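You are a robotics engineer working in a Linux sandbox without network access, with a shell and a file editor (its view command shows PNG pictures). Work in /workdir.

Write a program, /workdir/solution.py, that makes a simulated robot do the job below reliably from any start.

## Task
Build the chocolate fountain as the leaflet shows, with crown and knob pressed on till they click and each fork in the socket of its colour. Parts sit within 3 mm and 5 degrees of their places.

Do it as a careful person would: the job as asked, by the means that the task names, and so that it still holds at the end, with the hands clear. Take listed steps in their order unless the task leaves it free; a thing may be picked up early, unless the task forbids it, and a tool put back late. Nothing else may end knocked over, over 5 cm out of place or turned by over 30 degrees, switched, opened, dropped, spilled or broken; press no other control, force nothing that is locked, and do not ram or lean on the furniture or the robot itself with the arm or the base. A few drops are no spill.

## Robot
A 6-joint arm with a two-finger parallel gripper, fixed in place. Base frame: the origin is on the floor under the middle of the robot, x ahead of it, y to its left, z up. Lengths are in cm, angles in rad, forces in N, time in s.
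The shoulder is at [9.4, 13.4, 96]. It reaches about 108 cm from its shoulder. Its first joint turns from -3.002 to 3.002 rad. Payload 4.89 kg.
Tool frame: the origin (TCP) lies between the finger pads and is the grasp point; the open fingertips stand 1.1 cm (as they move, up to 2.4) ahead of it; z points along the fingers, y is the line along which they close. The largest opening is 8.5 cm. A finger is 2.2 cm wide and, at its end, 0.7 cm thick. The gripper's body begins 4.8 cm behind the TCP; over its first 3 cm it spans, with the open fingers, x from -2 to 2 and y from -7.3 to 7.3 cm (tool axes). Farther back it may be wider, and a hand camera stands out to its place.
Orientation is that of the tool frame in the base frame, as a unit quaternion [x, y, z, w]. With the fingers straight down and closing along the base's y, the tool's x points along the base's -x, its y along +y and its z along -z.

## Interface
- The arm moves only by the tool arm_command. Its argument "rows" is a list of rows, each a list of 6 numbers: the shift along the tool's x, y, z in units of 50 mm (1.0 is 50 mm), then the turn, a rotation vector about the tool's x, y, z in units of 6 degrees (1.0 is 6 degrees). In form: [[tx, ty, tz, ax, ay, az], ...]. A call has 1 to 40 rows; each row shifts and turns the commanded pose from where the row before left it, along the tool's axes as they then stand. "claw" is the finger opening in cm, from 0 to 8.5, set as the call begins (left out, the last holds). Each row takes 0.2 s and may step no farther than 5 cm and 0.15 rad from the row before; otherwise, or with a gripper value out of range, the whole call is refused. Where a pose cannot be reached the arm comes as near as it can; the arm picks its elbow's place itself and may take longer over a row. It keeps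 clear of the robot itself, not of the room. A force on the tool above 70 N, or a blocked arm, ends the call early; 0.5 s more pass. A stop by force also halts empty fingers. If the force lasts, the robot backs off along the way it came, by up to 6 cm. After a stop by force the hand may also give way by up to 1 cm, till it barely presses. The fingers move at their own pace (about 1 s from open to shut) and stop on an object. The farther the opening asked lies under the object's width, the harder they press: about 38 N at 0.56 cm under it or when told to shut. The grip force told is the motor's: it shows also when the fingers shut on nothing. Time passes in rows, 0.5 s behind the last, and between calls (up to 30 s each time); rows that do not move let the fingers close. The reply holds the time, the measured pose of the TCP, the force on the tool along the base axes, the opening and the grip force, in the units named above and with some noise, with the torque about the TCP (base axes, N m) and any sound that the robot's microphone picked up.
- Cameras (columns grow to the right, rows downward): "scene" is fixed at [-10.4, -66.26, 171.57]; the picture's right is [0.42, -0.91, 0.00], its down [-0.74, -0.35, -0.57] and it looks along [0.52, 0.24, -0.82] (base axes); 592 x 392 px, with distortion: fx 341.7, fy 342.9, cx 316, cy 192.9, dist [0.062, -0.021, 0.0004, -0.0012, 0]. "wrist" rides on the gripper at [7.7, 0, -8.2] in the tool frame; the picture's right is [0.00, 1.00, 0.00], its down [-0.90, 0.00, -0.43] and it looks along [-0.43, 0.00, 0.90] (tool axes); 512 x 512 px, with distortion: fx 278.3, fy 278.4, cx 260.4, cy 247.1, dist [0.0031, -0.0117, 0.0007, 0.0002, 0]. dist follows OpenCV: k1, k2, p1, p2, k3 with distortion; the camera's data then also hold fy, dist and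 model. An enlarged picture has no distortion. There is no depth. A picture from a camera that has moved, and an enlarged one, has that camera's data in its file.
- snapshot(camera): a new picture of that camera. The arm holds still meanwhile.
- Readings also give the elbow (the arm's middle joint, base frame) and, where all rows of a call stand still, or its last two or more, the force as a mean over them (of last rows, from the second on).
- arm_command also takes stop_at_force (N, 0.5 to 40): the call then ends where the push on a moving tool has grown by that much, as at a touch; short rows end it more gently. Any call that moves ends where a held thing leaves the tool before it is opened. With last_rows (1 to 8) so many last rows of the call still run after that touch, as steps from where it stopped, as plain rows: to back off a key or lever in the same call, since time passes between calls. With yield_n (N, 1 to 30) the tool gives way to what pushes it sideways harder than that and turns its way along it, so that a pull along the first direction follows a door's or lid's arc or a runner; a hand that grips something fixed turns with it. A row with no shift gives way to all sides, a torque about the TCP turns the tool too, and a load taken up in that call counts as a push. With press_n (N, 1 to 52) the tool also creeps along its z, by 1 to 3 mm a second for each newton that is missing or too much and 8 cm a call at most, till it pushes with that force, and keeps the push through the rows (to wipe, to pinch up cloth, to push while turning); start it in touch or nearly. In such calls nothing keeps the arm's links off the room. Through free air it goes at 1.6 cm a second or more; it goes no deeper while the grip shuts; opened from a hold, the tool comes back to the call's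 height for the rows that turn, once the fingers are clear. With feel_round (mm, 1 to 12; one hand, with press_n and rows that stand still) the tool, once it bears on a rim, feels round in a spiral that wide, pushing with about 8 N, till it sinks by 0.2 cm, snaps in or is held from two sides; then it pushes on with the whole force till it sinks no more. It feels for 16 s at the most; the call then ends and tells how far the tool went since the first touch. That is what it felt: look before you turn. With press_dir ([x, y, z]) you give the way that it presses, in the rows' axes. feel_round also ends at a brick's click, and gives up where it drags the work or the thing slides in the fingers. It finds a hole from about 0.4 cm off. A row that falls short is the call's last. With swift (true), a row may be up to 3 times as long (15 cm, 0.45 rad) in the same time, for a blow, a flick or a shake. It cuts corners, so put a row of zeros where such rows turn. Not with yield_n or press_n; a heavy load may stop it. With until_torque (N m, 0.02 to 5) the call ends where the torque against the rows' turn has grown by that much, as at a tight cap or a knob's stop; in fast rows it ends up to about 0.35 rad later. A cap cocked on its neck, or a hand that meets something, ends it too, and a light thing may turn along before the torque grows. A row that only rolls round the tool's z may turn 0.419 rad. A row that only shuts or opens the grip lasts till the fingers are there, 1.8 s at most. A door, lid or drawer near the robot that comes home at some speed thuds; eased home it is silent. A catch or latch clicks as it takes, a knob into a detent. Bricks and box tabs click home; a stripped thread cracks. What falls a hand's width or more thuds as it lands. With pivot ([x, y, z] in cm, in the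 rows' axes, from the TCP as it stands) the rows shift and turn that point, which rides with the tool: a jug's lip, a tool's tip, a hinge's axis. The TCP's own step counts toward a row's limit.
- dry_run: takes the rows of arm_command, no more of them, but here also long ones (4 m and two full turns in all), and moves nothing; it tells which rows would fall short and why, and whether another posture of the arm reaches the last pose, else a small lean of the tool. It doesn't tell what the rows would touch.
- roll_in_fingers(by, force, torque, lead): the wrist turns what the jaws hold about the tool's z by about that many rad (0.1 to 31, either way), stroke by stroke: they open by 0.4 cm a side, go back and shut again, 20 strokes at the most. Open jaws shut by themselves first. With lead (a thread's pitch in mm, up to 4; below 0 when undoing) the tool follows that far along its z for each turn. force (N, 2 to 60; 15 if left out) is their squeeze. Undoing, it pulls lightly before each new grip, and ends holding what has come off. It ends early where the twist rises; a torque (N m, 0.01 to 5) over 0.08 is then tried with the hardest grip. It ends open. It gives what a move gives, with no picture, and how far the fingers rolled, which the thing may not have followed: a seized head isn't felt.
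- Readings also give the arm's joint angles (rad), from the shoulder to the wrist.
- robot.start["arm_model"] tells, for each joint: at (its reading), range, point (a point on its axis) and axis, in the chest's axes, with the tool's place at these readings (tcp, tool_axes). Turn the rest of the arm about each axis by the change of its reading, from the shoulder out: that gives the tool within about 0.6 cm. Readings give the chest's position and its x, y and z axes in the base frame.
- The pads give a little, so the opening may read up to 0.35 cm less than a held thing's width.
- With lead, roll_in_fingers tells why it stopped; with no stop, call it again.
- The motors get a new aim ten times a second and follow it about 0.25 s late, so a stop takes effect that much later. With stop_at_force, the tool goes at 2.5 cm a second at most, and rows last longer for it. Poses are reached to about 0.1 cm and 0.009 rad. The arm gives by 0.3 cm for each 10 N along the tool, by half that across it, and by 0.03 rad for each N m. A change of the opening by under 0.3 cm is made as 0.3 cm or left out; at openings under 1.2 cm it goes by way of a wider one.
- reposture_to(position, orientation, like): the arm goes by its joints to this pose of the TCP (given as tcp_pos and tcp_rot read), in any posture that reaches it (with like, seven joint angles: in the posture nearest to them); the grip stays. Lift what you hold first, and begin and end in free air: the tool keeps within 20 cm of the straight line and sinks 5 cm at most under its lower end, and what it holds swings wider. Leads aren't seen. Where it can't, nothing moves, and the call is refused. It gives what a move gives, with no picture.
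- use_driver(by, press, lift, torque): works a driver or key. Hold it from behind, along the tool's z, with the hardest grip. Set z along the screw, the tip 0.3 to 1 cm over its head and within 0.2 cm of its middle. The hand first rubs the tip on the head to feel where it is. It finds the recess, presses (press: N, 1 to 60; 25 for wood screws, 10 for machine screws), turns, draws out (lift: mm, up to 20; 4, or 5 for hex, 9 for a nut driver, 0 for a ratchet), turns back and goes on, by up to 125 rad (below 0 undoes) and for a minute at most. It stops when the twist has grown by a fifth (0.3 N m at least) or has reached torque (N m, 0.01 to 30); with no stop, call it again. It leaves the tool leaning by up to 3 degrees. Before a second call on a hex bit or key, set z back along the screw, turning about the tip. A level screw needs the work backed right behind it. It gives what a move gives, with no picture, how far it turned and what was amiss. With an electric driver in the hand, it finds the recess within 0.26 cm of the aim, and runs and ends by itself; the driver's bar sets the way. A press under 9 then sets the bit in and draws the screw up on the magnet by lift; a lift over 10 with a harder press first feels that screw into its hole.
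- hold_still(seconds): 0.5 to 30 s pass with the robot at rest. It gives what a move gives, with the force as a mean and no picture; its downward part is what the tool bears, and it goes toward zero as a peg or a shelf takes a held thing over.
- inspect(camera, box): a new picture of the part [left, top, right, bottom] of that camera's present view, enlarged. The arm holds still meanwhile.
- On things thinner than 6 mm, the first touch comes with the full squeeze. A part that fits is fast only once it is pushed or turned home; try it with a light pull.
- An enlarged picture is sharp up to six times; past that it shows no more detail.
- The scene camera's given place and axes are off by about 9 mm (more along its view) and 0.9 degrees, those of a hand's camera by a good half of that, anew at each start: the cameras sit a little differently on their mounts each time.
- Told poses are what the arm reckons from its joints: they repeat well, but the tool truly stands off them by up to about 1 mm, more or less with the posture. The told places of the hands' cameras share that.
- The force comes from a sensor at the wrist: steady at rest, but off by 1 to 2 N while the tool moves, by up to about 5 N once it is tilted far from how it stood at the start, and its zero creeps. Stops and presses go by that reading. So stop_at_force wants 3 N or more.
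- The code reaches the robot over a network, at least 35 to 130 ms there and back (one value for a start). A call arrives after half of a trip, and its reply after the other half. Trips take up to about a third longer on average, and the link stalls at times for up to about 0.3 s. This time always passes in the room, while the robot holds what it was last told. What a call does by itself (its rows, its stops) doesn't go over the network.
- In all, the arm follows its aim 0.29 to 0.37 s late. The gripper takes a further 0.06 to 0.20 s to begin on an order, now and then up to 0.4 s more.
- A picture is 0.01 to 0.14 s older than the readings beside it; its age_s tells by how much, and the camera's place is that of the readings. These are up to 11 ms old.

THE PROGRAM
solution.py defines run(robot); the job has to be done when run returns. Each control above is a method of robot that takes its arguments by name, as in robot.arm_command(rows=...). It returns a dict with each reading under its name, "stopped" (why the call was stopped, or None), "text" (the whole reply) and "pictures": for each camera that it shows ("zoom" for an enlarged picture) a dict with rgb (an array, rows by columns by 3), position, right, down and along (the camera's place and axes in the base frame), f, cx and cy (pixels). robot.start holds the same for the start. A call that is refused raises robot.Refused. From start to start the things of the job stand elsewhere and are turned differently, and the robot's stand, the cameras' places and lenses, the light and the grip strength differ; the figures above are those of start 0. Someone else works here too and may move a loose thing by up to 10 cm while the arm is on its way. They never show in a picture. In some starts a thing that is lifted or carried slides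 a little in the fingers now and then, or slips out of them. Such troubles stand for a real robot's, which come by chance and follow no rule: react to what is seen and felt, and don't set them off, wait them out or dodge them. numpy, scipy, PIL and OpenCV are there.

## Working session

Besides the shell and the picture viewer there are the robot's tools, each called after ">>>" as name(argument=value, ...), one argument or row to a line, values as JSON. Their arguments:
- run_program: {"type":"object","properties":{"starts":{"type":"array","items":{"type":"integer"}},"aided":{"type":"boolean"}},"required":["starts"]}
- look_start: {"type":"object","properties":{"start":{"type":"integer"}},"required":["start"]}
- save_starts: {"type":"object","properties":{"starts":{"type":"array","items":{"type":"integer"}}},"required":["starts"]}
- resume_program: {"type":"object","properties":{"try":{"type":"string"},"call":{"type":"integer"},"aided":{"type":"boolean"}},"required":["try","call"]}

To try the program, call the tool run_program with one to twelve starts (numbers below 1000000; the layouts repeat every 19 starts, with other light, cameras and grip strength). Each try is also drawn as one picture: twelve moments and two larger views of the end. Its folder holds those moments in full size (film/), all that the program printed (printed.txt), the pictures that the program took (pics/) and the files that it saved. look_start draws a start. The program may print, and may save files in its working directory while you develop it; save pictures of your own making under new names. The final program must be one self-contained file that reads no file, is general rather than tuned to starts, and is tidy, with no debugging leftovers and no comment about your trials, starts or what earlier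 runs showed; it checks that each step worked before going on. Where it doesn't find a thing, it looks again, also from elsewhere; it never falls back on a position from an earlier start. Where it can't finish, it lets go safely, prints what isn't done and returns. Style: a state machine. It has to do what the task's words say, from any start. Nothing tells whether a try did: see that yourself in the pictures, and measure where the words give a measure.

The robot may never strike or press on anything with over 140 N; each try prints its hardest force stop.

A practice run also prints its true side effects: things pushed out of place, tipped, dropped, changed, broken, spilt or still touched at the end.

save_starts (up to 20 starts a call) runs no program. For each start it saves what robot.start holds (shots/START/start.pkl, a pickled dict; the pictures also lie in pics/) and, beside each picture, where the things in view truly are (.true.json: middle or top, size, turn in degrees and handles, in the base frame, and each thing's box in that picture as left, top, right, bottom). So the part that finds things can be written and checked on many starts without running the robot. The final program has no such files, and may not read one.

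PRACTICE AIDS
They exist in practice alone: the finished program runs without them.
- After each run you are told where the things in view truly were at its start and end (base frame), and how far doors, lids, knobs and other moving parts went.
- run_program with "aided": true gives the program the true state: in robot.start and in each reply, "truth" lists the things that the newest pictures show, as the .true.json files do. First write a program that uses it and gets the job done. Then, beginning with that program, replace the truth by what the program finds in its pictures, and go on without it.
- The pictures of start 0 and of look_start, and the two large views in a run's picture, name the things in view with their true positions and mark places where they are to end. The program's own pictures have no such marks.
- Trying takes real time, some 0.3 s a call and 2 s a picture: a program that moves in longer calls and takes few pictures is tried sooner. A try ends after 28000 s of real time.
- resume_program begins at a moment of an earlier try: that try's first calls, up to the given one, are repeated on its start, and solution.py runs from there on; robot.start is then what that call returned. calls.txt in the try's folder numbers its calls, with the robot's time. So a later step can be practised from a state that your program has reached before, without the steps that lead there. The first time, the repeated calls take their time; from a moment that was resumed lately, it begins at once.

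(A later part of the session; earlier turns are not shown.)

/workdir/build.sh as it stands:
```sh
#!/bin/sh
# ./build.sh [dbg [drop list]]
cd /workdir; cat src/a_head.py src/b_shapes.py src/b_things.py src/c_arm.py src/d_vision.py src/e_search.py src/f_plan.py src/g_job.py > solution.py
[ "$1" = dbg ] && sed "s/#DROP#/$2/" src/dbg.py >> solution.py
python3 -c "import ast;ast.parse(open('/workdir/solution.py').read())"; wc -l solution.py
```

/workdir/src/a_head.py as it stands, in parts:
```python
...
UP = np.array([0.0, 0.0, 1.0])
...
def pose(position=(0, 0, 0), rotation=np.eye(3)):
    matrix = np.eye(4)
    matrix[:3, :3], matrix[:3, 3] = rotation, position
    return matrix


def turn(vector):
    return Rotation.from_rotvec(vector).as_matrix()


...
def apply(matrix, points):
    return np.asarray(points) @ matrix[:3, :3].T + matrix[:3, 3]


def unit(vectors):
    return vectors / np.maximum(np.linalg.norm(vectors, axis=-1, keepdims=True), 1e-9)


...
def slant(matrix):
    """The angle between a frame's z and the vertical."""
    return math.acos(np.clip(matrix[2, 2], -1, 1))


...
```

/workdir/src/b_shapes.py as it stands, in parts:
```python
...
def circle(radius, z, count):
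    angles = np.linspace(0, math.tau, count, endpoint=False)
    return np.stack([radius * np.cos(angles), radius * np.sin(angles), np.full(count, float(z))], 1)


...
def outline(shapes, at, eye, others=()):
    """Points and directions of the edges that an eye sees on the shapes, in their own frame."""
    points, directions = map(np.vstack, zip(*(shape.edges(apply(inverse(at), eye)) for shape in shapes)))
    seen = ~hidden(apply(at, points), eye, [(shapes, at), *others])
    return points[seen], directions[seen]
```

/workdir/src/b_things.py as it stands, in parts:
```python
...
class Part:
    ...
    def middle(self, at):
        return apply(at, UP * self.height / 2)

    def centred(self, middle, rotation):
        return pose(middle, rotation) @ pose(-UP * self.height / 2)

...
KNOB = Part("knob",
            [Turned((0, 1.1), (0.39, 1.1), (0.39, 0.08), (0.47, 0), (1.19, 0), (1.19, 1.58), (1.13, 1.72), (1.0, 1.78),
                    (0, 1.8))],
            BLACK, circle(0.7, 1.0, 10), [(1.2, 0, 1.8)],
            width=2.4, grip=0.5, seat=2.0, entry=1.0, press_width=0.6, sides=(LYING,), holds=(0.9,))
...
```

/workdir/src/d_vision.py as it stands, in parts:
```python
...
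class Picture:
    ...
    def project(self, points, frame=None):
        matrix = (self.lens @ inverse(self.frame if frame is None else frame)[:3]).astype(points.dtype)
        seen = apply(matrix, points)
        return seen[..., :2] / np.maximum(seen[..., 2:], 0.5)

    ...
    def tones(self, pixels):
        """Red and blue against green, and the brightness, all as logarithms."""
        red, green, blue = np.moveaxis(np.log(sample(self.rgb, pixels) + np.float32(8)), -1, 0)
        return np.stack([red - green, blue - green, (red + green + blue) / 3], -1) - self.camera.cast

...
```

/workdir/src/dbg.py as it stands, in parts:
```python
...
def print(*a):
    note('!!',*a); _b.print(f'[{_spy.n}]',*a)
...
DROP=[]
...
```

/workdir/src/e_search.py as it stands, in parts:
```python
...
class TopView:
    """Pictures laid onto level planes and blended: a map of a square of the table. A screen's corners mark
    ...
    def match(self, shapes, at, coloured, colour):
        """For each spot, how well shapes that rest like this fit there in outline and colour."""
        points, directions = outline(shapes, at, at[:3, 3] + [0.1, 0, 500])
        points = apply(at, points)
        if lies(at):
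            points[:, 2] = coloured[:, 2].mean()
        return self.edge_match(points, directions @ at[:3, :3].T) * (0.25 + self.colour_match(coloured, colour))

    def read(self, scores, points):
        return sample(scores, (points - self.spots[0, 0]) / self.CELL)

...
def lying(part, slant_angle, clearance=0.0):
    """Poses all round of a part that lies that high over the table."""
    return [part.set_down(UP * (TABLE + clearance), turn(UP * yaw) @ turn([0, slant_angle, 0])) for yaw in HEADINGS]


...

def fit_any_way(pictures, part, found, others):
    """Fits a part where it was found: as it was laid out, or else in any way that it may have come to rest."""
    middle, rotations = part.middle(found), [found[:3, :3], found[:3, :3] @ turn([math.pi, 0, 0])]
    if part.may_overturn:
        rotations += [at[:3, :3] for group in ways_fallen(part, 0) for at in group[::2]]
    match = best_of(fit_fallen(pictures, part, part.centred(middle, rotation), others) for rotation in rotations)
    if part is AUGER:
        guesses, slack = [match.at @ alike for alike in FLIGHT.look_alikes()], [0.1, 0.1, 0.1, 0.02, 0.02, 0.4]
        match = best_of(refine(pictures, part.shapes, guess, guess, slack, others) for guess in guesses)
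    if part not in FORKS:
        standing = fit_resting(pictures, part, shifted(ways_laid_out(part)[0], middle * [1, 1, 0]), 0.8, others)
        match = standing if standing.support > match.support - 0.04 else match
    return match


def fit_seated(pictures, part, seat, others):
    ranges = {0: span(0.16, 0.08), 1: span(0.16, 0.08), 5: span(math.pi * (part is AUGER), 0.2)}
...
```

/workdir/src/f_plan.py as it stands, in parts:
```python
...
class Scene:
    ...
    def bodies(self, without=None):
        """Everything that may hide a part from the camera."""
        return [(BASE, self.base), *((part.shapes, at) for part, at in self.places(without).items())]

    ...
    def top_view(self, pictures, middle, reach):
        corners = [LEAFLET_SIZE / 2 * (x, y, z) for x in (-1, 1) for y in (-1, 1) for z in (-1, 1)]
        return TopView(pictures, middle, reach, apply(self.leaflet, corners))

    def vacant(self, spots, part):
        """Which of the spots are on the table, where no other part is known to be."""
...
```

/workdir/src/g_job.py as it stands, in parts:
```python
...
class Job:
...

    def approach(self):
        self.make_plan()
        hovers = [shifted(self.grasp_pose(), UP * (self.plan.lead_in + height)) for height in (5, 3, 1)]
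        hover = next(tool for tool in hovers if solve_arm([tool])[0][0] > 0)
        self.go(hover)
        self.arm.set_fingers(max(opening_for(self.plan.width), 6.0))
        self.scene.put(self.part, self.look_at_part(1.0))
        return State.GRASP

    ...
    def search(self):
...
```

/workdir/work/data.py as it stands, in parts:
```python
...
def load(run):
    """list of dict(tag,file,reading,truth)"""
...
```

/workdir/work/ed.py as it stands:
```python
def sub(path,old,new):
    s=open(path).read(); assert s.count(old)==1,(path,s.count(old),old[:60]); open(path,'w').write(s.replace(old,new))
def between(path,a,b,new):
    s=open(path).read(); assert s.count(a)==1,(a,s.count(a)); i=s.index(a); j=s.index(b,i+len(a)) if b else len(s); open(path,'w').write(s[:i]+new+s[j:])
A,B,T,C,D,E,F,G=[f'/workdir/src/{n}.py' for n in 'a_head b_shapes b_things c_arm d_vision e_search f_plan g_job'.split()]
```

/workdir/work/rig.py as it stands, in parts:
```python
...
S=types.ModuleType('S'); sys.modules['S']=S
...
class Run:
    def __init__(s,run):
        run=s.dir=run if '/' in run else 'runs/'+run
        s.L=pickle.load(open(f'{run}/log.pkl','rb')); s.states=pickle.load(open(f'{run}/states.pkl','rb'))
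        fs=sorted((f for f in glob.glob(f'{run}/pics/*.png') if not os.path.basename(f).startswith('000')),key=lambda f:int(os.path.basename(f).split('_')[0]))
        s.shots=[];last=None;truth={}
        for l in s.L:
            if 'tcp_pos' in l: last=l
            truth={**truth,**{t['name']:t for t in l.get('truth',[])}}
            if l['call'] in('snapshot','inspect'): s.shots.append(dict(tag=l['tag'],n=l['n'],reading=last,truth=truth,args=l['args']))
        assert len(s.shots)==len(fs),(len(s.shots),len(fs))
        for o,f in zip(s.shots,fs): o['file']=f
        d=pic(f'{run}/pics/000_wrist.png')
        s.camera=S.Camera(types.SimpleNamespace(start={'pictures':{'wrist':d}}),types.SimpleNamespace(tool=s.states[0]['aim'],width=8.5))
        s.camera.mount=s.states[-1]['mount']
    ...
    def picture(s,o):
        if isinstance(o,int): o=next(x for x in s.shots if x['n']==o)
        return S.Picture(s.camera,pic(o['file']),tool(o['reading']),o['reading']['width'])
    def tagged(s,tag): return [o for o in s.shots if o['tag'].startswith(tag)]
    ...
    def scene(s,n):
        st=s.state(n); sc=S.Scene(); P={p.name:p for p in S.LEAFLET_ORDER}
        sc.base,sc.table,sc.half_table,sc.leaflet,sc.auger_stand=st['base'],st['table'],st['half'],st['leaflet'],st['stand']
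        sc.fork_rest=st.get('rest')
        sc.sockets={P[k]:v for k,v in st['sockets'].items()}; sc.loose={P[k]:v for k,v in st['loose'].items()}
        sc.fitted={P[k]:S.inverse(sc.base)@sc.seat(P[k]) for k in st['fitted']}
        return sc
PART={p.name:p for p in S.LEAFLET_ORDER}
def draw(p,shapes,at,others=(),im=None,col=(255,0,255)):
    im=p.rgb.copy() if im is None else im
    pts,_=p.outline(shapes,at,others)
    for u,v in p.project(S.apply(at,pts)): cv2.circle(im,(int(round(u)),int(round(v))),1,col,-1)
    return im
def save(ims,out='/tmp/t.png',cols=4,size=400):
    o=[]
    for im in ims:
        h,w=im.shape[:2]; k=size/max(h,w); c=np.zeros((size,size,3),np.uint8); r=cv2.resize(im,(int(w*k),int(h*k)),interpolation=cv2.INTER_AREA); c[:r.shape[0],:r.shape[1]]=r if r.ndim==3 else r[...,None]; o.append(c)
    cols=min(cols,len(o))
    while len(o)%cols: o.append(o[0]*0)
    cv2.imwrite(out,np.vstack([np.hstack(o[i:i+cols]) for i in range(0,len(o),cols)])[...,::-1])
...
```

```bash
cd /workdir && cat > /tmp/b2.py <<'E'
import sys,time; sys.path.insert(0,'work')
from rig import *
ims=[]
for run,n in (('033_start150',96),('033_start156',215)):
    r=Run(run); st=r.states; a,b=next((a,b) for a,b in zip(st,st[1:]) if a['n']==n and a['state']=='examine')
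    ps=[r.picture(o) for o in r.shots if a['n']<o['n']<=b['n']]; part=PART['knob']; at=b['loose']['knob']
    ims+=[draw(p,part.shapes,at) for p in ps]+[p.rgb*0 for p in ps[:4-len(ps)]]
    ims+=[np.clip(p.rgb.astype(float)*2.2,0,255).astype(np.uint8) for p in ps]+[p.rgb*0 for p in ps[:4-len(ps)]]
save(ims,size=300)
E
python3 /tmp/b2.py; grep -n "KNOB\|knob" runs/033_start150/log.txt | grep -v search | sed -n 1,60p | cut -c1-140
```

```text
29:[31 46s] APPROACH KNOB cpu 26
31:[35 75s]    look knob 1.0 75 [83.88, -0.92, 74.9] 0.0 
32:[35 75s] GRASP KNOB cpu 26
34:[39 80s]    look knob 1.0 71 [83.87, -0.94, 74.9] 0.0 
35:[42 85s] CARRY KNOB cpu 27
37:[44 89s] !! knob, carry: it slipped out of the fingers
38:[44 89s] RECOVER KNOB cpu 27
39:[47 94s] SEARCH KNOB cpu 27
50:[57 106s] EXAMINE KNOB cpu 32
51:[69 128s]    examined knob 0.91 304 [69.04, -21.16, 75.18] 85.2 
52:[69 128s] APPROACH KNOB cpu 38
54:[73 139s]    look knob 0.91 65 [69.03, -21.13, 75.18] 85.2 
55:[73 139s] GRASP KNOB cpu 38
57:[77 143s]    look knob 0.89 65 [69.04, -21.13, 75.18] 85.2 
59:[80 149s] SET_DOWN KNOB cpu 39
61:[86 163s] SEARCH KNOB cpu 39
72:[96 176s] EXAMINE KNOB cpu 44
73:[108 200s]    examined knob 0.88 252 [77.52, -18.61, 75.25] 85.9 
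74:[108 200s] APPROACH KNOB cpu 51
76:[112 213s]    look knob 0.8 66 [77.55, -18.6, 75.25] 85.9 
77:[112 213s] GRASP KNOB cpu 52
79:[116 217s]    look knob 0.89 66 [77.56, -18.59, 75.25] 85.9 
80:[119 223s] CARRY KNOB cpu 52
81:[121 233s] ALIGN KNOB cpu 52
82:[123 233s]    held knob 0.95 66 [56.44, -58.91, 80.92] 0.3 
84:[126 236s] FIT KNOB cpu 53
88:[130 247s] PRESS KNOB cpu 53
92:[138 269s] VERIFY KNOB cpu 53
93:[140 271s]    seated knob 0.96 74 [56.35, -58.77, 76.91] 0.4 
95:[140 271s] CHOOSE KNOB cpu 53
318:[469 839s]    seated knob 0.9 144 [56.34, -58.7, 76.78] 0.6 
```

View /tmp/t.png

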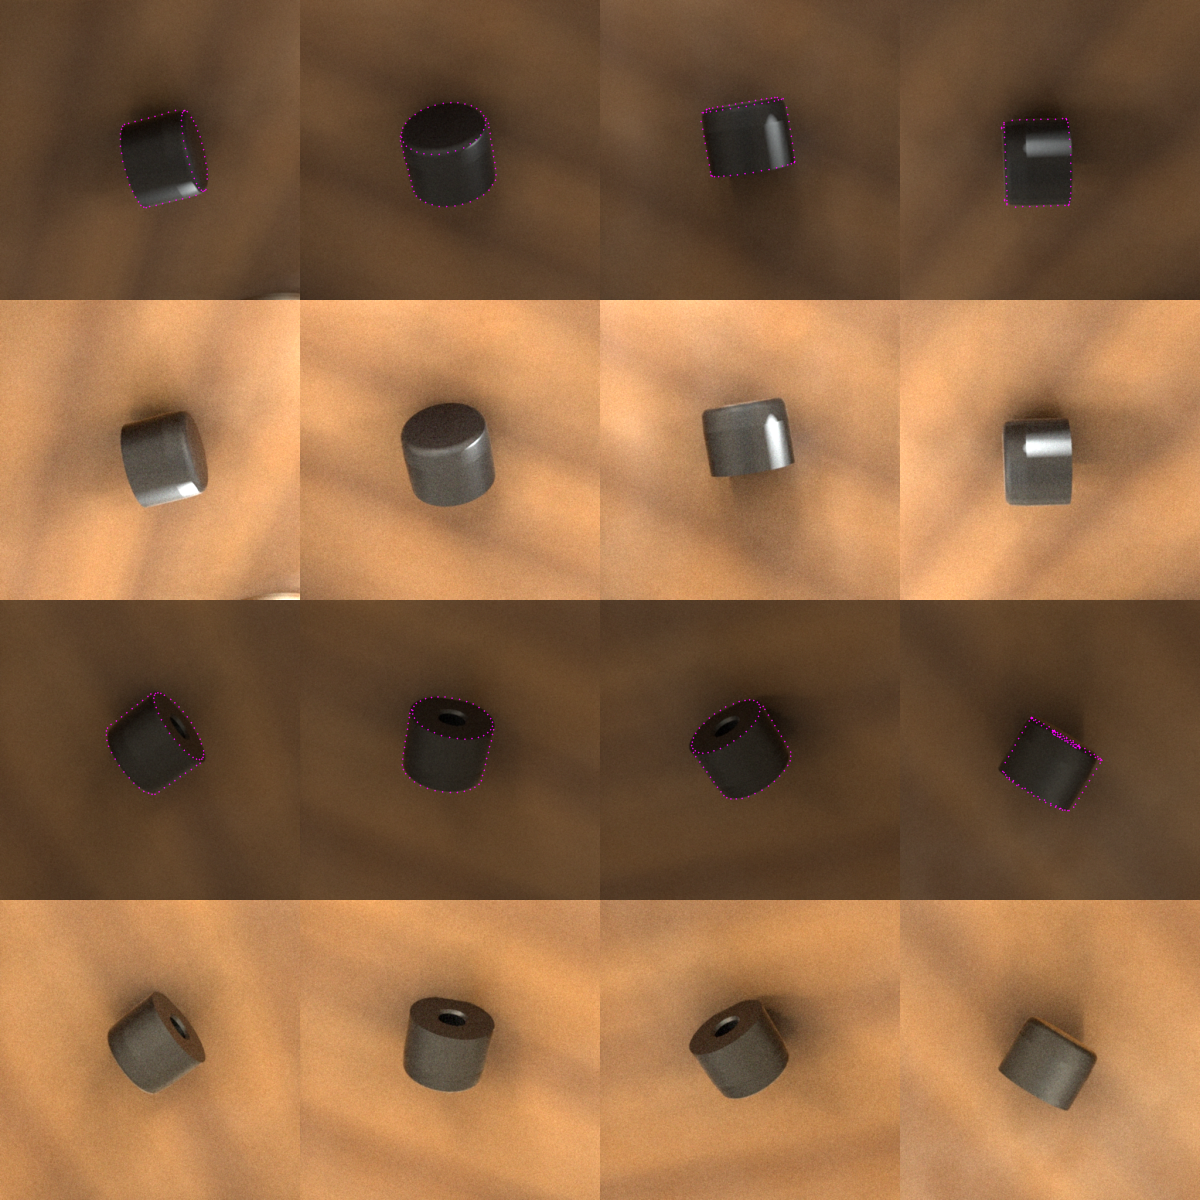

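```bash
cd /workdir && cat > /tmp/b.py <<'E'
import sys,time; sys.path.insert(0,'work')
from rig import *
np.set_printoptions(precision=2,suppress=True,linewidth=200)
runs=sorted(glob.glob('runs/0[1-3][0-9]_start*'))
part=PART['knob']
def feats(p,at):
    facing=-S.unit(p.eye-at[:3,3])@at[:3,2]
    core=np.vstack([S.circle(r,0,12) for r in (0.1,0.2,0.3)]); ring=S.circle(0.8,0,36)
    a,b=p.tones(p.project(S.apply(at,np.array([core,ring]))))[...,2]
    return facing,np.median(b)-np.median(a),np.median(b)-np.percentile(a,25),np.abs(a-np.median(b)).mean()
for run in runs:
    try: st=pickle.load(open(run+'/states.pkl','rb'))
    except Exception as e: continue
    ex=[(a,b) for a,b in zip(st,st[1:]) if a['state']=='examine' and a['part']=='knob' and b['state']=='approach']
    if not ex: continue
    try: r=Run(run)
    except Exception as e: continue
    for a,b in ex[:5]:
        ps=[r.picture(o) for o in r.shots if a['n']<o['n']<=b['n']]
        at=b['loose']['knob']; rev=part.centred(part.middle(at),at[:3,:3]@S.turn([math.pi,0,0]))
        out=[]
        for name,q in (('foot',at),('top',rev)):
            f=[feats(p,q) for p in ps]; out.append(name+' '+' '.join('(%.1f:%.2f %.2f)'%(x[0],x[1],x[2]) for x in f if x[0]>0.2))
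        print(run[5:].replace('_start',' '),a['n'],'%3.0f'%np.degrees(S.slant(at)),*out,flush=True)
E
timeout 560 python3 /tmp/b.py
```

```text
020 48 62   0 foot  top (0.8:-0.01 -0.01) (0.8:0.00 0.02) (1.0:-0.06 -0.04) (0.8:-0.03 -0.01)
020 51 63  86 foot  top (0.5:0.02 0.03) (0.4:0.01 0.03)
020 51 86  86 foot  top (0.5:0.03 0.04) (0.4:0.00 0.01)
020 51 109  86 foot  top (0.5:0.04 0.05) (0.4:0.01 0.03)
020 51 132  85 foot  top (0.5:0.03 0.04) (0.4:0.00 0.02)
020 51 155  86 foot  top (0.5:0.03 0.05) (0.4:0.02 0.03)
020 54 62  85 foot  top (0.4:-0.01 0.00) (0.4:-0.01 0.13)
020 54 85 179 foot (0.8:1.64 1.72) (0.8:1.47 1.69) (1.0:0.87 0.92) (0.8:1.59 1.70) top 
020 54 108 179 foot (0.8:1.64 1.72) (0.8:1.35 1.54) (1.0:0.85 0.92) (0.8:1.55 1.68) top 
020 54 131 180 foot (0.8:1.70 1.80) (0.8:1.46 1.62) (1.0:0.86 0.89) (0.8:1.55 1.62) top 
020 54 154 179 foot (0.8:1.67 1.81) (0.8:1.41 1.60) (1.0:0.87 0.89) (0.8:1.55 1.62) top 
020 55 63  90 foot  top (0.4:-0.02 0.02) (0.3:-0.02 0.03)
020 55 86  90 foot  top (0.5:0.00 0.02) (0.3:-0.02 0.01)
020 55 109  89 foot  top (0.5:0.01 0.05) (0.3:0.00 0.02)
020 55 132  91 foot  top (0.4:-0.04 0.01) (0.5:-0.02 0.03) (0.2:-0.03 0.01)
020 55 155  90 foot  top (0.4:0.00 0.02) (0.3:-0.02 0.02)
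021 48 95  87 foot (0.4:0.81 0.93) top (0.5:0.03 0.05)
021 51 89 173 foot (0.8:1.63 1.72) (1.0:0.83 0.98) (0.9:1.75 1.80) (0.9:2.15 2.26) top 
021 54 62  90 foot  top (0.5:-0.00 0.01)
021 55 62  89 foot  top (0.5:0.01 0.06) (0.5:0.01 0.05) (0.5:-0.01 0.04)
021 55 88  89 foot  top (0.5:-0.00 0.04) (0.5:0.04 0.09)
021 55 111  89 foot  top (0.5:-0.02 0.01) (0.5:0.02 0.07)
021 55 134  89 foot  top (0.5:0.01 0.04) (0.5:0.00 0.03) (0.5:-0.02 0.01)
021 55 160  89 foot  top (0.5:-0.01 0.06) (0.5:0.01 0.05) (0.5:0.01 0.05)
023 54 52   0 foot  top (0.8:0.01 0.03) (0.8:0.02 0.03) (1.0:0.02 0.03) (0.8:-0.05 -0.03)
023 57 52   0 foot  top (0.8:-0.01 0.02) (1.0:-0.08 -0.06) (0.8:-0.06 -0.03) (0.8:-0.01 0.01)
024 48 65  90 foot (0.5:0.77 0.77) top (0.5:0.01 0.03)
024 54 230  75 foot  top 
024 54 318  72 foot  top 
025 76 52   0 foot  top (0.8:0.00 0.03) (1.0:-0.02 0.03) (0.8:-0.05 -0.01) (0.8:0.01 0.03)
027 101 52   1 foot  top (0.8:0.00 0.01) (1.0:-0.08 -0.06) (0.8:-0.01 -0.00) (0.8:-0.04 -0.02)
028 115 52   0 foot  top (0.8:-0.01 -0.00) (0.8:0.02 0.02) (1.0:-0.10 -0.07) (0.8:-0.01 0.01)
029 127 73   0 foot  top (0.8:-0.01 0.00) (0.8:-0.01 0.01) (1.0:-0.11 -0.09) (0.8:-0.03 0.01)
029 128 52   1 foot  top (0.8:-0.03 -0.01) (0.8:-0.00 0.03) (0.8:-0.01 0.01) (1.0:0.04 0.06)
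032 135 52   0 foot  top (0.8:0.01 0.02) (1.0:0.01 0.04) (0.8:-0.01 0.02) (0.8:-0.02 0.00)
033 146 52   0 foot  top (0.8:-0.02 -0.00) (1.0:-0.11 -0.07) (0.8:-0.00 0.01) (0.8:-0.03 -0.00)
033 150 57  85 foot (0.2:0.26 0.45) top (0.4:0.02 0.06) (0.5:0.03 0.05)
033 150 96  86 foot  top (0.6:-0.00 0.08)
033 156 57  86 foot (0.4:0.52 0.69) (0.5:0.56 0.75) top 
033 156 97  86 foot (0.3:-0.06 0.40) (0.5:0.58 0.84) (0.4:0.74 0.88) top 
033 156 136  87 foot (0.3:0.06 0.54) (0.5:0.53 0.77) (0.4:0.80 0.92) top 
033 156 175  86 foot (0.3:0.07 0.51) (0.5:0.52 0.69) (0.4:0.73 0.85) top 
033 156 215  92 foot  top (0.3:-0.20 0.02) (0.5:-0.25 0.63) (0.4:-0.24 0.42)
```

```bash
cd /workdir && cat > /tmp/e.py <<'E'
import sys; sys.path.insert(0,'work')
from ed import *
sub(E,'''def fit_any_way(pictures''','''def hole_to_foot(pictures, knob):
    """The knob's two ends are alike in outline. Turns its frame so that its foot is the end with the dark hole."""
    def evidence(at):
        rings, total = apply(at, [circle(0.2, 0, 36), circle(0.8, 0, 36)]), 0.0
        for picture in pictures:
            hole, face = picture.tones(picture.project(rings))[..., 2]
            facing = unit(at[:3, 3] - picture.eye) @ at[:3, 2]
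            total += max(facing - 0.2, 0) * (np.median(face) - np.percentile(hole, 25) - 0.25)
        return total

    return max(knob, knob @ pose(UP * KNOB.height, turn([math.pi, 0, 0])), key=evidence)


def fit_any_way(pictures''')
sub(E,'''        match = standing if standing.support > match.support - 0.04 else match
    return match
''','''        match = standing if standing.support > match.support - 0.04 else match
    if part is KNOB:
        match.at = hole_to_foot(pictures, match.at)
    return match
''')
E
python3 /tmp/e.py; cat > /tmp/b.py <<'E'
import sys,time; sys.path.insert(0,'work')
from rig import *
np.set_printoptions(precision=2,suppress=True,linewidth=200)
runs=sorted(glob.glob('runs/0[1-3][0-9]_start*'))
part=PART['knob']; same=0
for run in runs:
    try: st=pickle.load(open(run+'/states.pkl','rb'))
    except Exception as e: continue
    ex=[(a,b) for a,b in zip(st,st[1:]) if a['state']=='examine' and a['part']=='knob' and b['state']=='approach']
    if not ex: continue
    try: r=Run(run)
    except Exception as e: continue
    for a,b in ex[:12]:
        ps=[r.picture(o) for o in r.shots if a['n']<o['n']<=b['n']]
        at=b['loose']['knob']; rev=at@S.pose(S.UP*1.8,S.turn([math.pi,0,0]))
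        x,y=S.hole_to_foot(ps,at),S.hole_to_foot(ps,rev)
        k=(x[:3,2]@at[:3,2]>0,y[:3,2]@at[:3,2]>0)
        if k==(True,True): same+=1
        else: print(run[5:],a['n'],k,at[:3,2])
print(same)
E
timeout 560 python3 /tmp/b.py
```

```text
024_start54 230 (np.True_, np.False_) [-0.69 -0.68  0.25]
024_start54 318 (np.True_, np.False_) [-0.7  -0.65  0.3 ]
033_start156 215 (np.False_, np.False_) [-0.86  0.5  -0.04]
67
```

```bash
cd /workdir && grep -n "!!\|SEARCH \|SURVEY\|EXAMINE\|examined\|stuck\|seated large" runs/033_start157/log.txt | cut -c1-150 | head -40; cat > /tmp/c.py <<'E'
import sys,time; sys.path.insert(0,'work')
from rig import *
r=Run('033_start157')
sh=r.tagged('search large')[:3]+r.tagged('survey large')[:6]
print([o['n'] for o in sh])
save([r.picture(o).rgb for o in sh],cols=3,size=400)
E
python3 /tmp/c.py
```

```text
1:[0 0s] SURVEY  cpu 0
94:[126 201s] !! column, carry: it slipped out of the fingers
96:[129 206s] SEARCH COLUMN cpu 33
104:[139 217s] EXAMINE COLUMN cpu 64
105:[151 266s]    examined column 0.74 1423 [21.47, -45.46, 81.24] 0.0 
114:[164 287s] !! column, carry: it slipped out of the fingers
116:[167 292s] SEARCH COLUMN cpu 68
124:[177 303s] EXAMINE COLUMN cpu 100
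125:[189 349s]    examined column 0.56 1385 [35.82, -50.74, 76.21] 94.7 
152:[229 428s] !! large tier, carry: it slipped out of the fingers
154:[232 433s] SEARCH LARGE TIER cpu 108
162:[242 443s]    seated large tier 0.18 562 [45.21, -40.47, 83.87] 0.8 
164:[242 443s]    stuck large tier 0.3 632 [45.0, -40.4, 89.67] 1.2 
165:[242 443s] EXAMINE LARGE TIER cpu 116
166:[254 473s]    examined large tier 0.09 120 [42.0, -42.52, 75.25] 0.0 
167:[254 473s] !! large tier, examine: it is not where it was seen
169:[256 478s] SURVEY LARGE TIER cpu 118
186:[275 503s] EXAMINE LARGE TIER cpu 134
187:[287 536s]    examined large tier 0.08 108 [48.24, -39.9, 75.25] 0.0 
188:[287 536s] !! large tier, examine: it is not where it was seen
190:[289 541s] SURVEY LARGE TIER cpu 135
207:[308 566s] EXAMINE LARGE TIER cpu 152
208:[320 600s]    examined large tier 0.38 121 [44.39, -43.25, 75.25] 0.0 
209:[320 600s] !! large tier, examine: it is not where it was seen
211:[322 605s] SURVEY LARGE TIER cpu 153
228:[341 628s] EXAMINE LARGE TIER cpu 169
229:[353 666s]    examined large tier 0.24 104 [47.48, -43.56, 75.25] 0.0 
230:[353 666s] !! large tier, examine: it is not where it was seen
232:[355 670s] SURVEY LARGE TIER cpu 170
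249:[374 695s] EXAMINE LARGE TIER cpu 186
250:[386 729s]    examined large tier 0.18 117 [44.03, -43.11, 75.25] 0.0 
251:[386 729s] !! large tier, examine: it is not where it was seen
253:[388 734s] SURVEY LARGE TIER cpu 187
270:[407 757s] EXAMINE LARGE TIER cpu 203
271:[419 796s]    examined large tier 0.26 103 [47.28, -43.49, 75.25] 0.0 
272:[419 796s] !! large tier, examine: it is not where it was seen
274:[421 801s] SURVEY LARGE TIER cpu 205
291:[440 826s] EXAMINE LARGE TIER cpu 222
292:[452 860s]    examined large tier 0.3 122 [44.3, -43.23, 75.25] 0.0 
293:[452 860s] !! large tier, examine: it is not where it was seen
[236, 239, 242, 260, 263, 266, 269, 272, 275]
```

View /tmp/t.png

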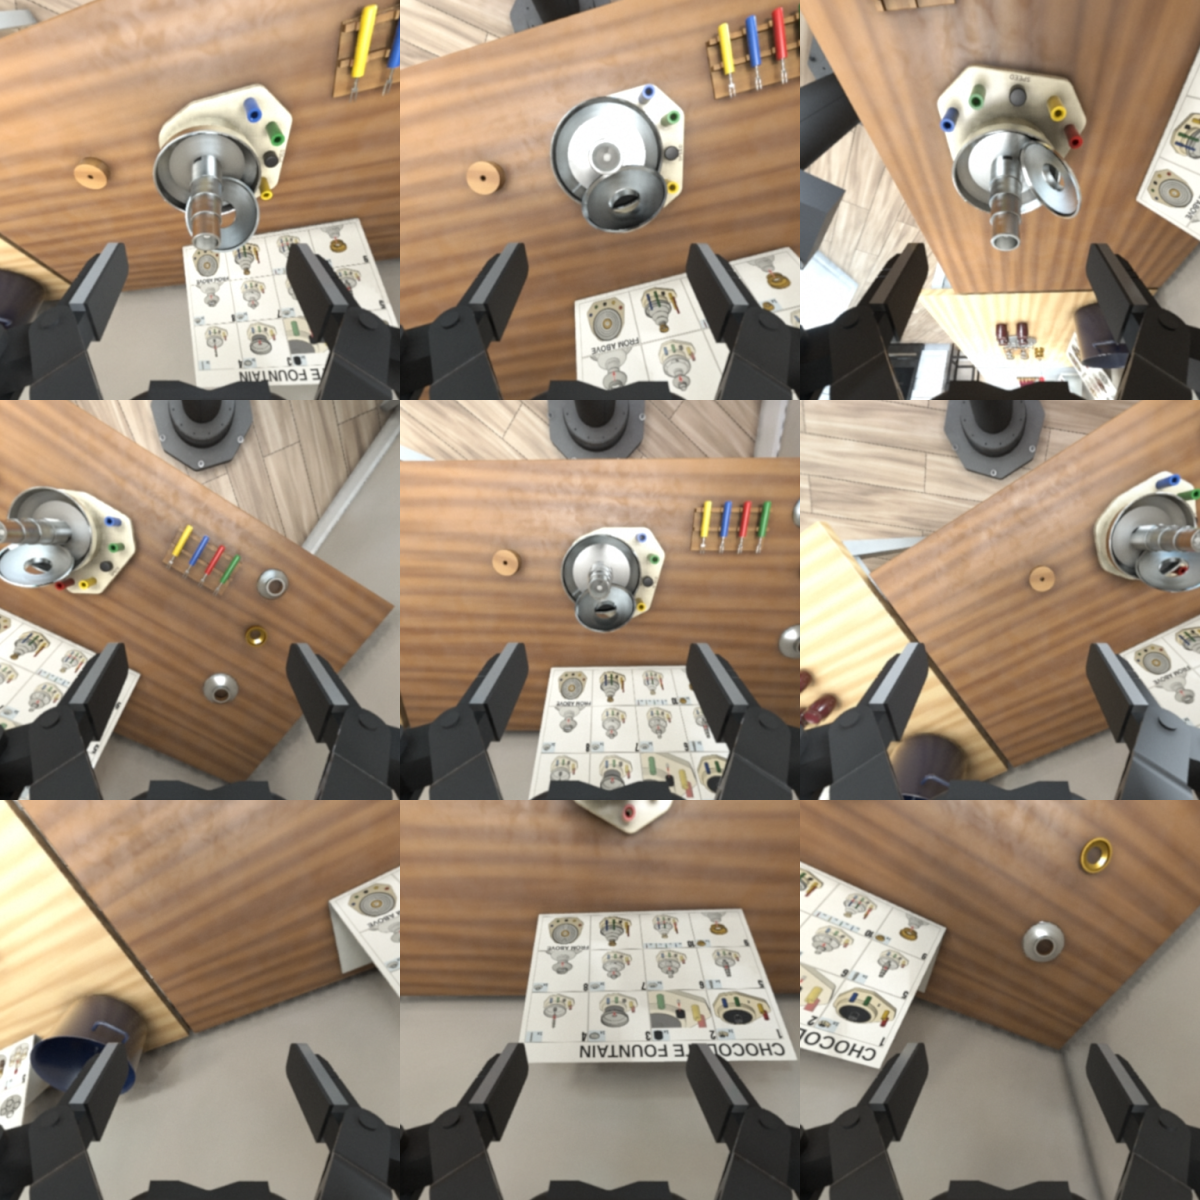

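```bash
cd /workdir && cat > /tmp/c.py <<'E'
import sys,time; sys.path.insert(0,'work')
from rig import *
np.set_printoptions(precision=2,suppress=True,linewidth=200)
r=Run('033_start157'); part=PART['large tier']; ims=[]
S.TopView.MOST_LAYERS=40
for sh in (r.tagged('search large')[:3],r.tagged('survey large')[:6],r.tagged('survey large')[6:12]):
    sc=r.scene(sh[0]['n']); sc.loose.pop(part,None); ps=[r.picture(o) for o in sh]
    view=sc.top_view(ps,S.apply(sc.base,S.BASE_MIDDLE),20); others=sc.bodies(part)
    allowed=sc.vacant(view.spots,part)
    for height in (0,2,4.8):
      for tilts in ((0.3,0.6,0.9),(math.pi-0.3,math.pi-0.6,math.pi-0.9)):
        t=time.process_time()
        rests=[at for tilt in tilts for at in S.lying(part,tilt,height)[::2]]
        m=S.search(view,part,rests,allowed,others,True)
        print(height,np.array(tilts),round(m.support,2),m.points,m.at is not None and (part.middle(m.at),m.at[:3,2]),round(time.process_time()-t,1),flush=True)
        if height==4.8 and m.at is not None and len(sh)==3: ims+=[draw(p,part.shapes,m.at,others)[60:360,100:400] for p in ps]
save(ims,cols=3)
E
python3 /tmp/c.py
```

```text
0 [0.3 0.6 0.9] 0.35 490 (array([ 50.83, -45.01,  80.21]), array([ 0.63, -0.37,  0.68])) 5.7
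0 [2.84 2.54 2.24] 0.39 246 (array([ 42.3 , -37.67,  78.02]), array([-0.46,  0.51, -0.73])) 5.0
2 [0.3 0.6 0.9] 0.35 527 (array([ 51.25, -45.65,  79.63]), array([ 0.49, -0.09,  0.87])) 6.4
2 [2.84 2.54 2.24] 0.65 396 (array([ 50.38, -45.28,  82.07]), array([ 0.65, -0.5 , -0.58])) 4.2
4.8 [0.3 0.6 0.9] 0.48 624 (array([ 48.74, -43.84,  84.29]), array([-0.66,  0.5 ,  0.56])) 7.0
4.8 [2.84 2.54 2.24] 0.79 447 (array([ 50.27, -44.94,  82.95]), array([ 0.67, -0.49, -0.55])) 5.5
0 [0.3 0.6 0.9] 0.37 482 (array([ 51.21, -45.92,  78.24]), array([ 0.51, -0.25,  0.82])) 6.2
0 [2.84 2.54 2.24] 0.43 218 (array([ 40.58, -39.79,  77.68]), array([-0.73,  0.13, -0.68])) 4.9
2 [0.3 0.6 0.9] 0.4 604 (array([ 50.68, -44.95,  81.2 ]), array([ 0.34, -0.47,  0.82])) 7.7
2 [2.84 2.54 2.24] 0.66 396 (array([ 50.47, -45.12,  82.14]), array([ 0.63, -0.57, -0.53])) 5.4
4.8 [0.3 0.6 0.9] 0.4 618 (array([ 50.43, -45.36,  80.98]), array([ 0.51, -0.13,  0.85])) 7.3
4.8 [2.84 2.54 2.24] 0.77 418 (array([ 50.32, -44.84,  82.92]), array([ 0.66, -0.55, -0.51])) 3.9
0 [0.3 0.6 0.9] 0.36 487 (array([ 50.39, -44.77,  80.28]), array([ 0.5 , -0.52,  0.69])) 6.1
0 [2.84 2.54 2.24] 0.41 212 (array([ 40.52, -39.92,  77.77]), array([-0.73,  0.12, -0.67])) 4.8
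2 [0.3 0.6 0.9] 0.37 497 (array([ 50.4 , -44.73,  80.43]), array([ 0.49, -0.52,  0.7 ])) 7.9
2 [2.84 2.54 2.24] 0.63 403 (array([ 50.58, -44.93,  82.24]), array([ 0.67, -0.53, -0.53])) 5.7
4.8 [0.3 0.6 0.9] 0.37 692 (array([ 51.34, -45.56,  82.51]), array([ 0.37, -0.04,  0.93])) 7.7
4.8 [2.84 2.54 2.24] 0.75 415 (array([ 50.36, -44.9 ,  82.89]), array([ 0.66, -0.55, -0.51])) 5.0
```

```bash
cd /workdir && cat work/slips.py; for d in runs/02[0-9]_* runs/03[03]_*; do if grep -q "Not done" $d/printed.txt 2>/dev/null && ! grep -q "TEST DROP" $d/printed.txt; then echo $d $(grep -m1 "slipped" $d/printed.txt) "|" $(grep "Not done" $d/printed.txt | cut -c1-60); fi; done
```

```text
import pickle,glob,numpy as np,sys
for f in sorted(glob.glob(f'runs/{sys.argv[1]}_*/log.pkl')):
    L=pickle.load(open(f,'rb')); g=None
    for i,l in enumerate(L):
        if l['call']=='arm_command' and l['args'].get('claw')==0: g=l
        if 'left the tool' in (l.get('stopped') or '') and g:
            part=' '.join(l['tag'].split()[1:]); tr=None
            for m in L[i+1:i+16]:
                for t in m.get('truth',[]):
                    if all(w in t['name'] for w in part.split()) and 'stand' not in t['name']: tr=t
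            print(f.split('/')[1],l['tag'],'dt',round(l['t']-g['t'],1),'moved',(np.array(l['tcp_pos'])-g['tcp_pos']).round(1),'w',l['width'],'->',tr and ((np.array(tr['centre'])-l['tcp_pos'])[:2].round(1),tr['centre'][2],tr['tilt']))
runs/021_start51 [43] knob, carry: it slipped out of the fingers | [385] Not done: knob, basin, auger, column, large tier, medi
runs/025_start72 [126] column, carry: it slipped out of the fingers | [386] Not done: column, large tier, medium tier, small tier,
runs/028_start121 | [632] Not done: auger, column, large tier, medium tier, smal
runs/029_start127 [180] column, carry: it slipped out of the fingers | [242] Not done: column, large tier, medium tier, small tier,
runs/033_start157 [126] column, carry: it slipped out of the fingers | [589] Not done: large tier, medium tier, small tier, crown,
```

```bash
cd /workdir; cat > /tmp/s.py <<'E'
import pickle,glob,numpy as np,collections
n=0; c=collections.Counter()
for f in sorted(glob.glob('runs/0[1-3][0-9]_*/log.pkl')):
    d=f[:-8]
    txt=open(d+'/log.txt').read() if glob.glob(d+'/log.txt') else ''
    if 'TEST DROP' in txt or not txt: continue
    n+=1
    try: L=pickle.load(open(f,'rb'))
    except Exception: continue
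    g=None
    for i,l in enumerate(L):
        if l['call']=='arm_command' and l['args'].get('claw')==0: g=l
        if 'left the tool' in (l.get('stopped') or '') and g:
            part=' '.join(l.get('tag','').split()[1:]); c[part]+=1
            if 'tier' in part or 'basin' in part: print(d[5:],part,'moved',(np.array(l['tcp_pos'])-g['tcp_pos']).round(0),'dt',round(l['t']-g['t'],1),'z',l['tcp_pos'][2])
print(n,c)
E
python3 /tmp/s.py; grep -l "TEST DROP" runs/*/log.txt | xargs grep -h "tier.*TEST DROP" | wc -l
```

```text
016_start24 medium tier moved [-21. -13.  27.] dt 5.2 z 104.61
016_start33 basin moved [-3. -2. 10.] dt 3.1 z 88.4
016_start35 basin moved [0. 0. 3.] dt 1.7 z 81.42
018_start40 basin moved [-1. -1. 10.] dt 3.0 z 88.34
025_start75 basin moved [-0.  0.  5.] dt 2.2 z 83.76
025_start76 basin moved [-9. -6. 10.] dt 3.9 z 88.57
025_start80 medium tier moved [-26. -33.  16.] dt 5.9 z 94.09
026_start72 medium tier moved [ -9. -10.   6.] dt 3.5 z 83.88
026_start83 medium tier moved [ -8. -11.  10.] dt 3.7 z 88.05
027_start107 large tier moved [-0.  0.  5.] dt 1.7 z 82.75
027_start109 medium tier moved [-0. -0.  5.] dt 1.6 z 83.34
028_start115 medium tier moved [0. 0. 5.] dt 1.4 z 82.91
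028_start115 medium tier moved [-8. -1. 24.] dt 4.3 z 102.22
028_start123 small tier moved [-0.  0.  6.] dt 1.8 z 83.49
029_start134 small tier moved [ -3. -16.  11.] dt 3.9 z 89.02
029_start134 small tier moved [-0.  0. 19.] dt 3.5 z 96.92
030_start136 large tier moved [0. 0. 5.] dt 1.7 z 83.28
030_start139 large tier moved [-0.  0.  5.] dt 1.6 z 83.11
030_start141 small tier moved [ 0. -0.  5.] dt 1.7 z 83.44
030_start143 basin moved [-7. -7. 10.] dt 3.4 z 88.47
030_start143 large tier moved [-0.  0. 14.] dt 3.0 z 91.48
030_start143 large tier moved [-0.  0.  6.] dt 1.8 z 83.29
030_start143 small tier moved [-12. -19.   6.] dt 4.0 z 84.39
033_start147 small tier moved [-0.  0.  5.] dt 1.9 z 83.41
033_start151 small tier moved [-19. -24.   6.] dt 4.6 z 84.01
033_start152 medium tier moved [ -9. -10.   9.] dt 3.6 z 86.48
033_start155 medium tier moved [-17. -16.  24.] dt 5.4 z 101.44
033_start155 medium tier moved [-0. -0.  5.] dt 1.6 z 83.34
033_start155 medium tier moved [-0.  0.  5.] dt 1.5 z 83.26
033_start155 medium tier moved [-22.  -8.  14.] dt 18.0 z 91.58
033_start155 small tier moved [-0.  0.  5.] dt 2.1 z 83.52
033_start155 small tier moved [-39. -32.  24.] dt 7.1 z 102.14
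033_start157 large tier moved [ 8. 26. 22.] dt 5.7 z 99.56
122 Counter({'medium tier': 12, 'crown': 12, '': 9, 'small tier': 9, 'column': 7, 'basin': 6, 'knob': 6, 'large tier': 6, 'yellow fork': 2, 'green fork': 1, 'blue fork': 1})
9
```

```bash
cd /workdir && ./build.sh dbg && awk 'length>120' src/[a-g]_*.py | wc -l; cat work/rep.py
```

```text
1945 solution.py
0
"""short report of runs: python3 work/rep.py 016"""
import sys,glob,re,pickle,numpy as np
for run in sorted(glob.glob(f'/workdir/runs/{sys.argv[1]}_*'),key=lambda r:int(r.split('start')[-1])):
    try: T=open(run+'/log.txt').read().splitlines()
    except OSError: print(run,'no log'); continue
    print('==',run.split('/')[-1],T[-1])
    for l in T:
        if '!!' in l and 'is built' not in l or 'Error' in l or 'thud' in l: print('    ',l[:150])
        m=re.search(r'\]    (look|held|seated|search) ([a-z ]+?) (\d\.\d+) (\d+) \[',l)
        if m and 'fallen' not in m[2] and float(m[3])<(0.55 if m[1]=='search' else 0.63): print('       low',l[:130])
```

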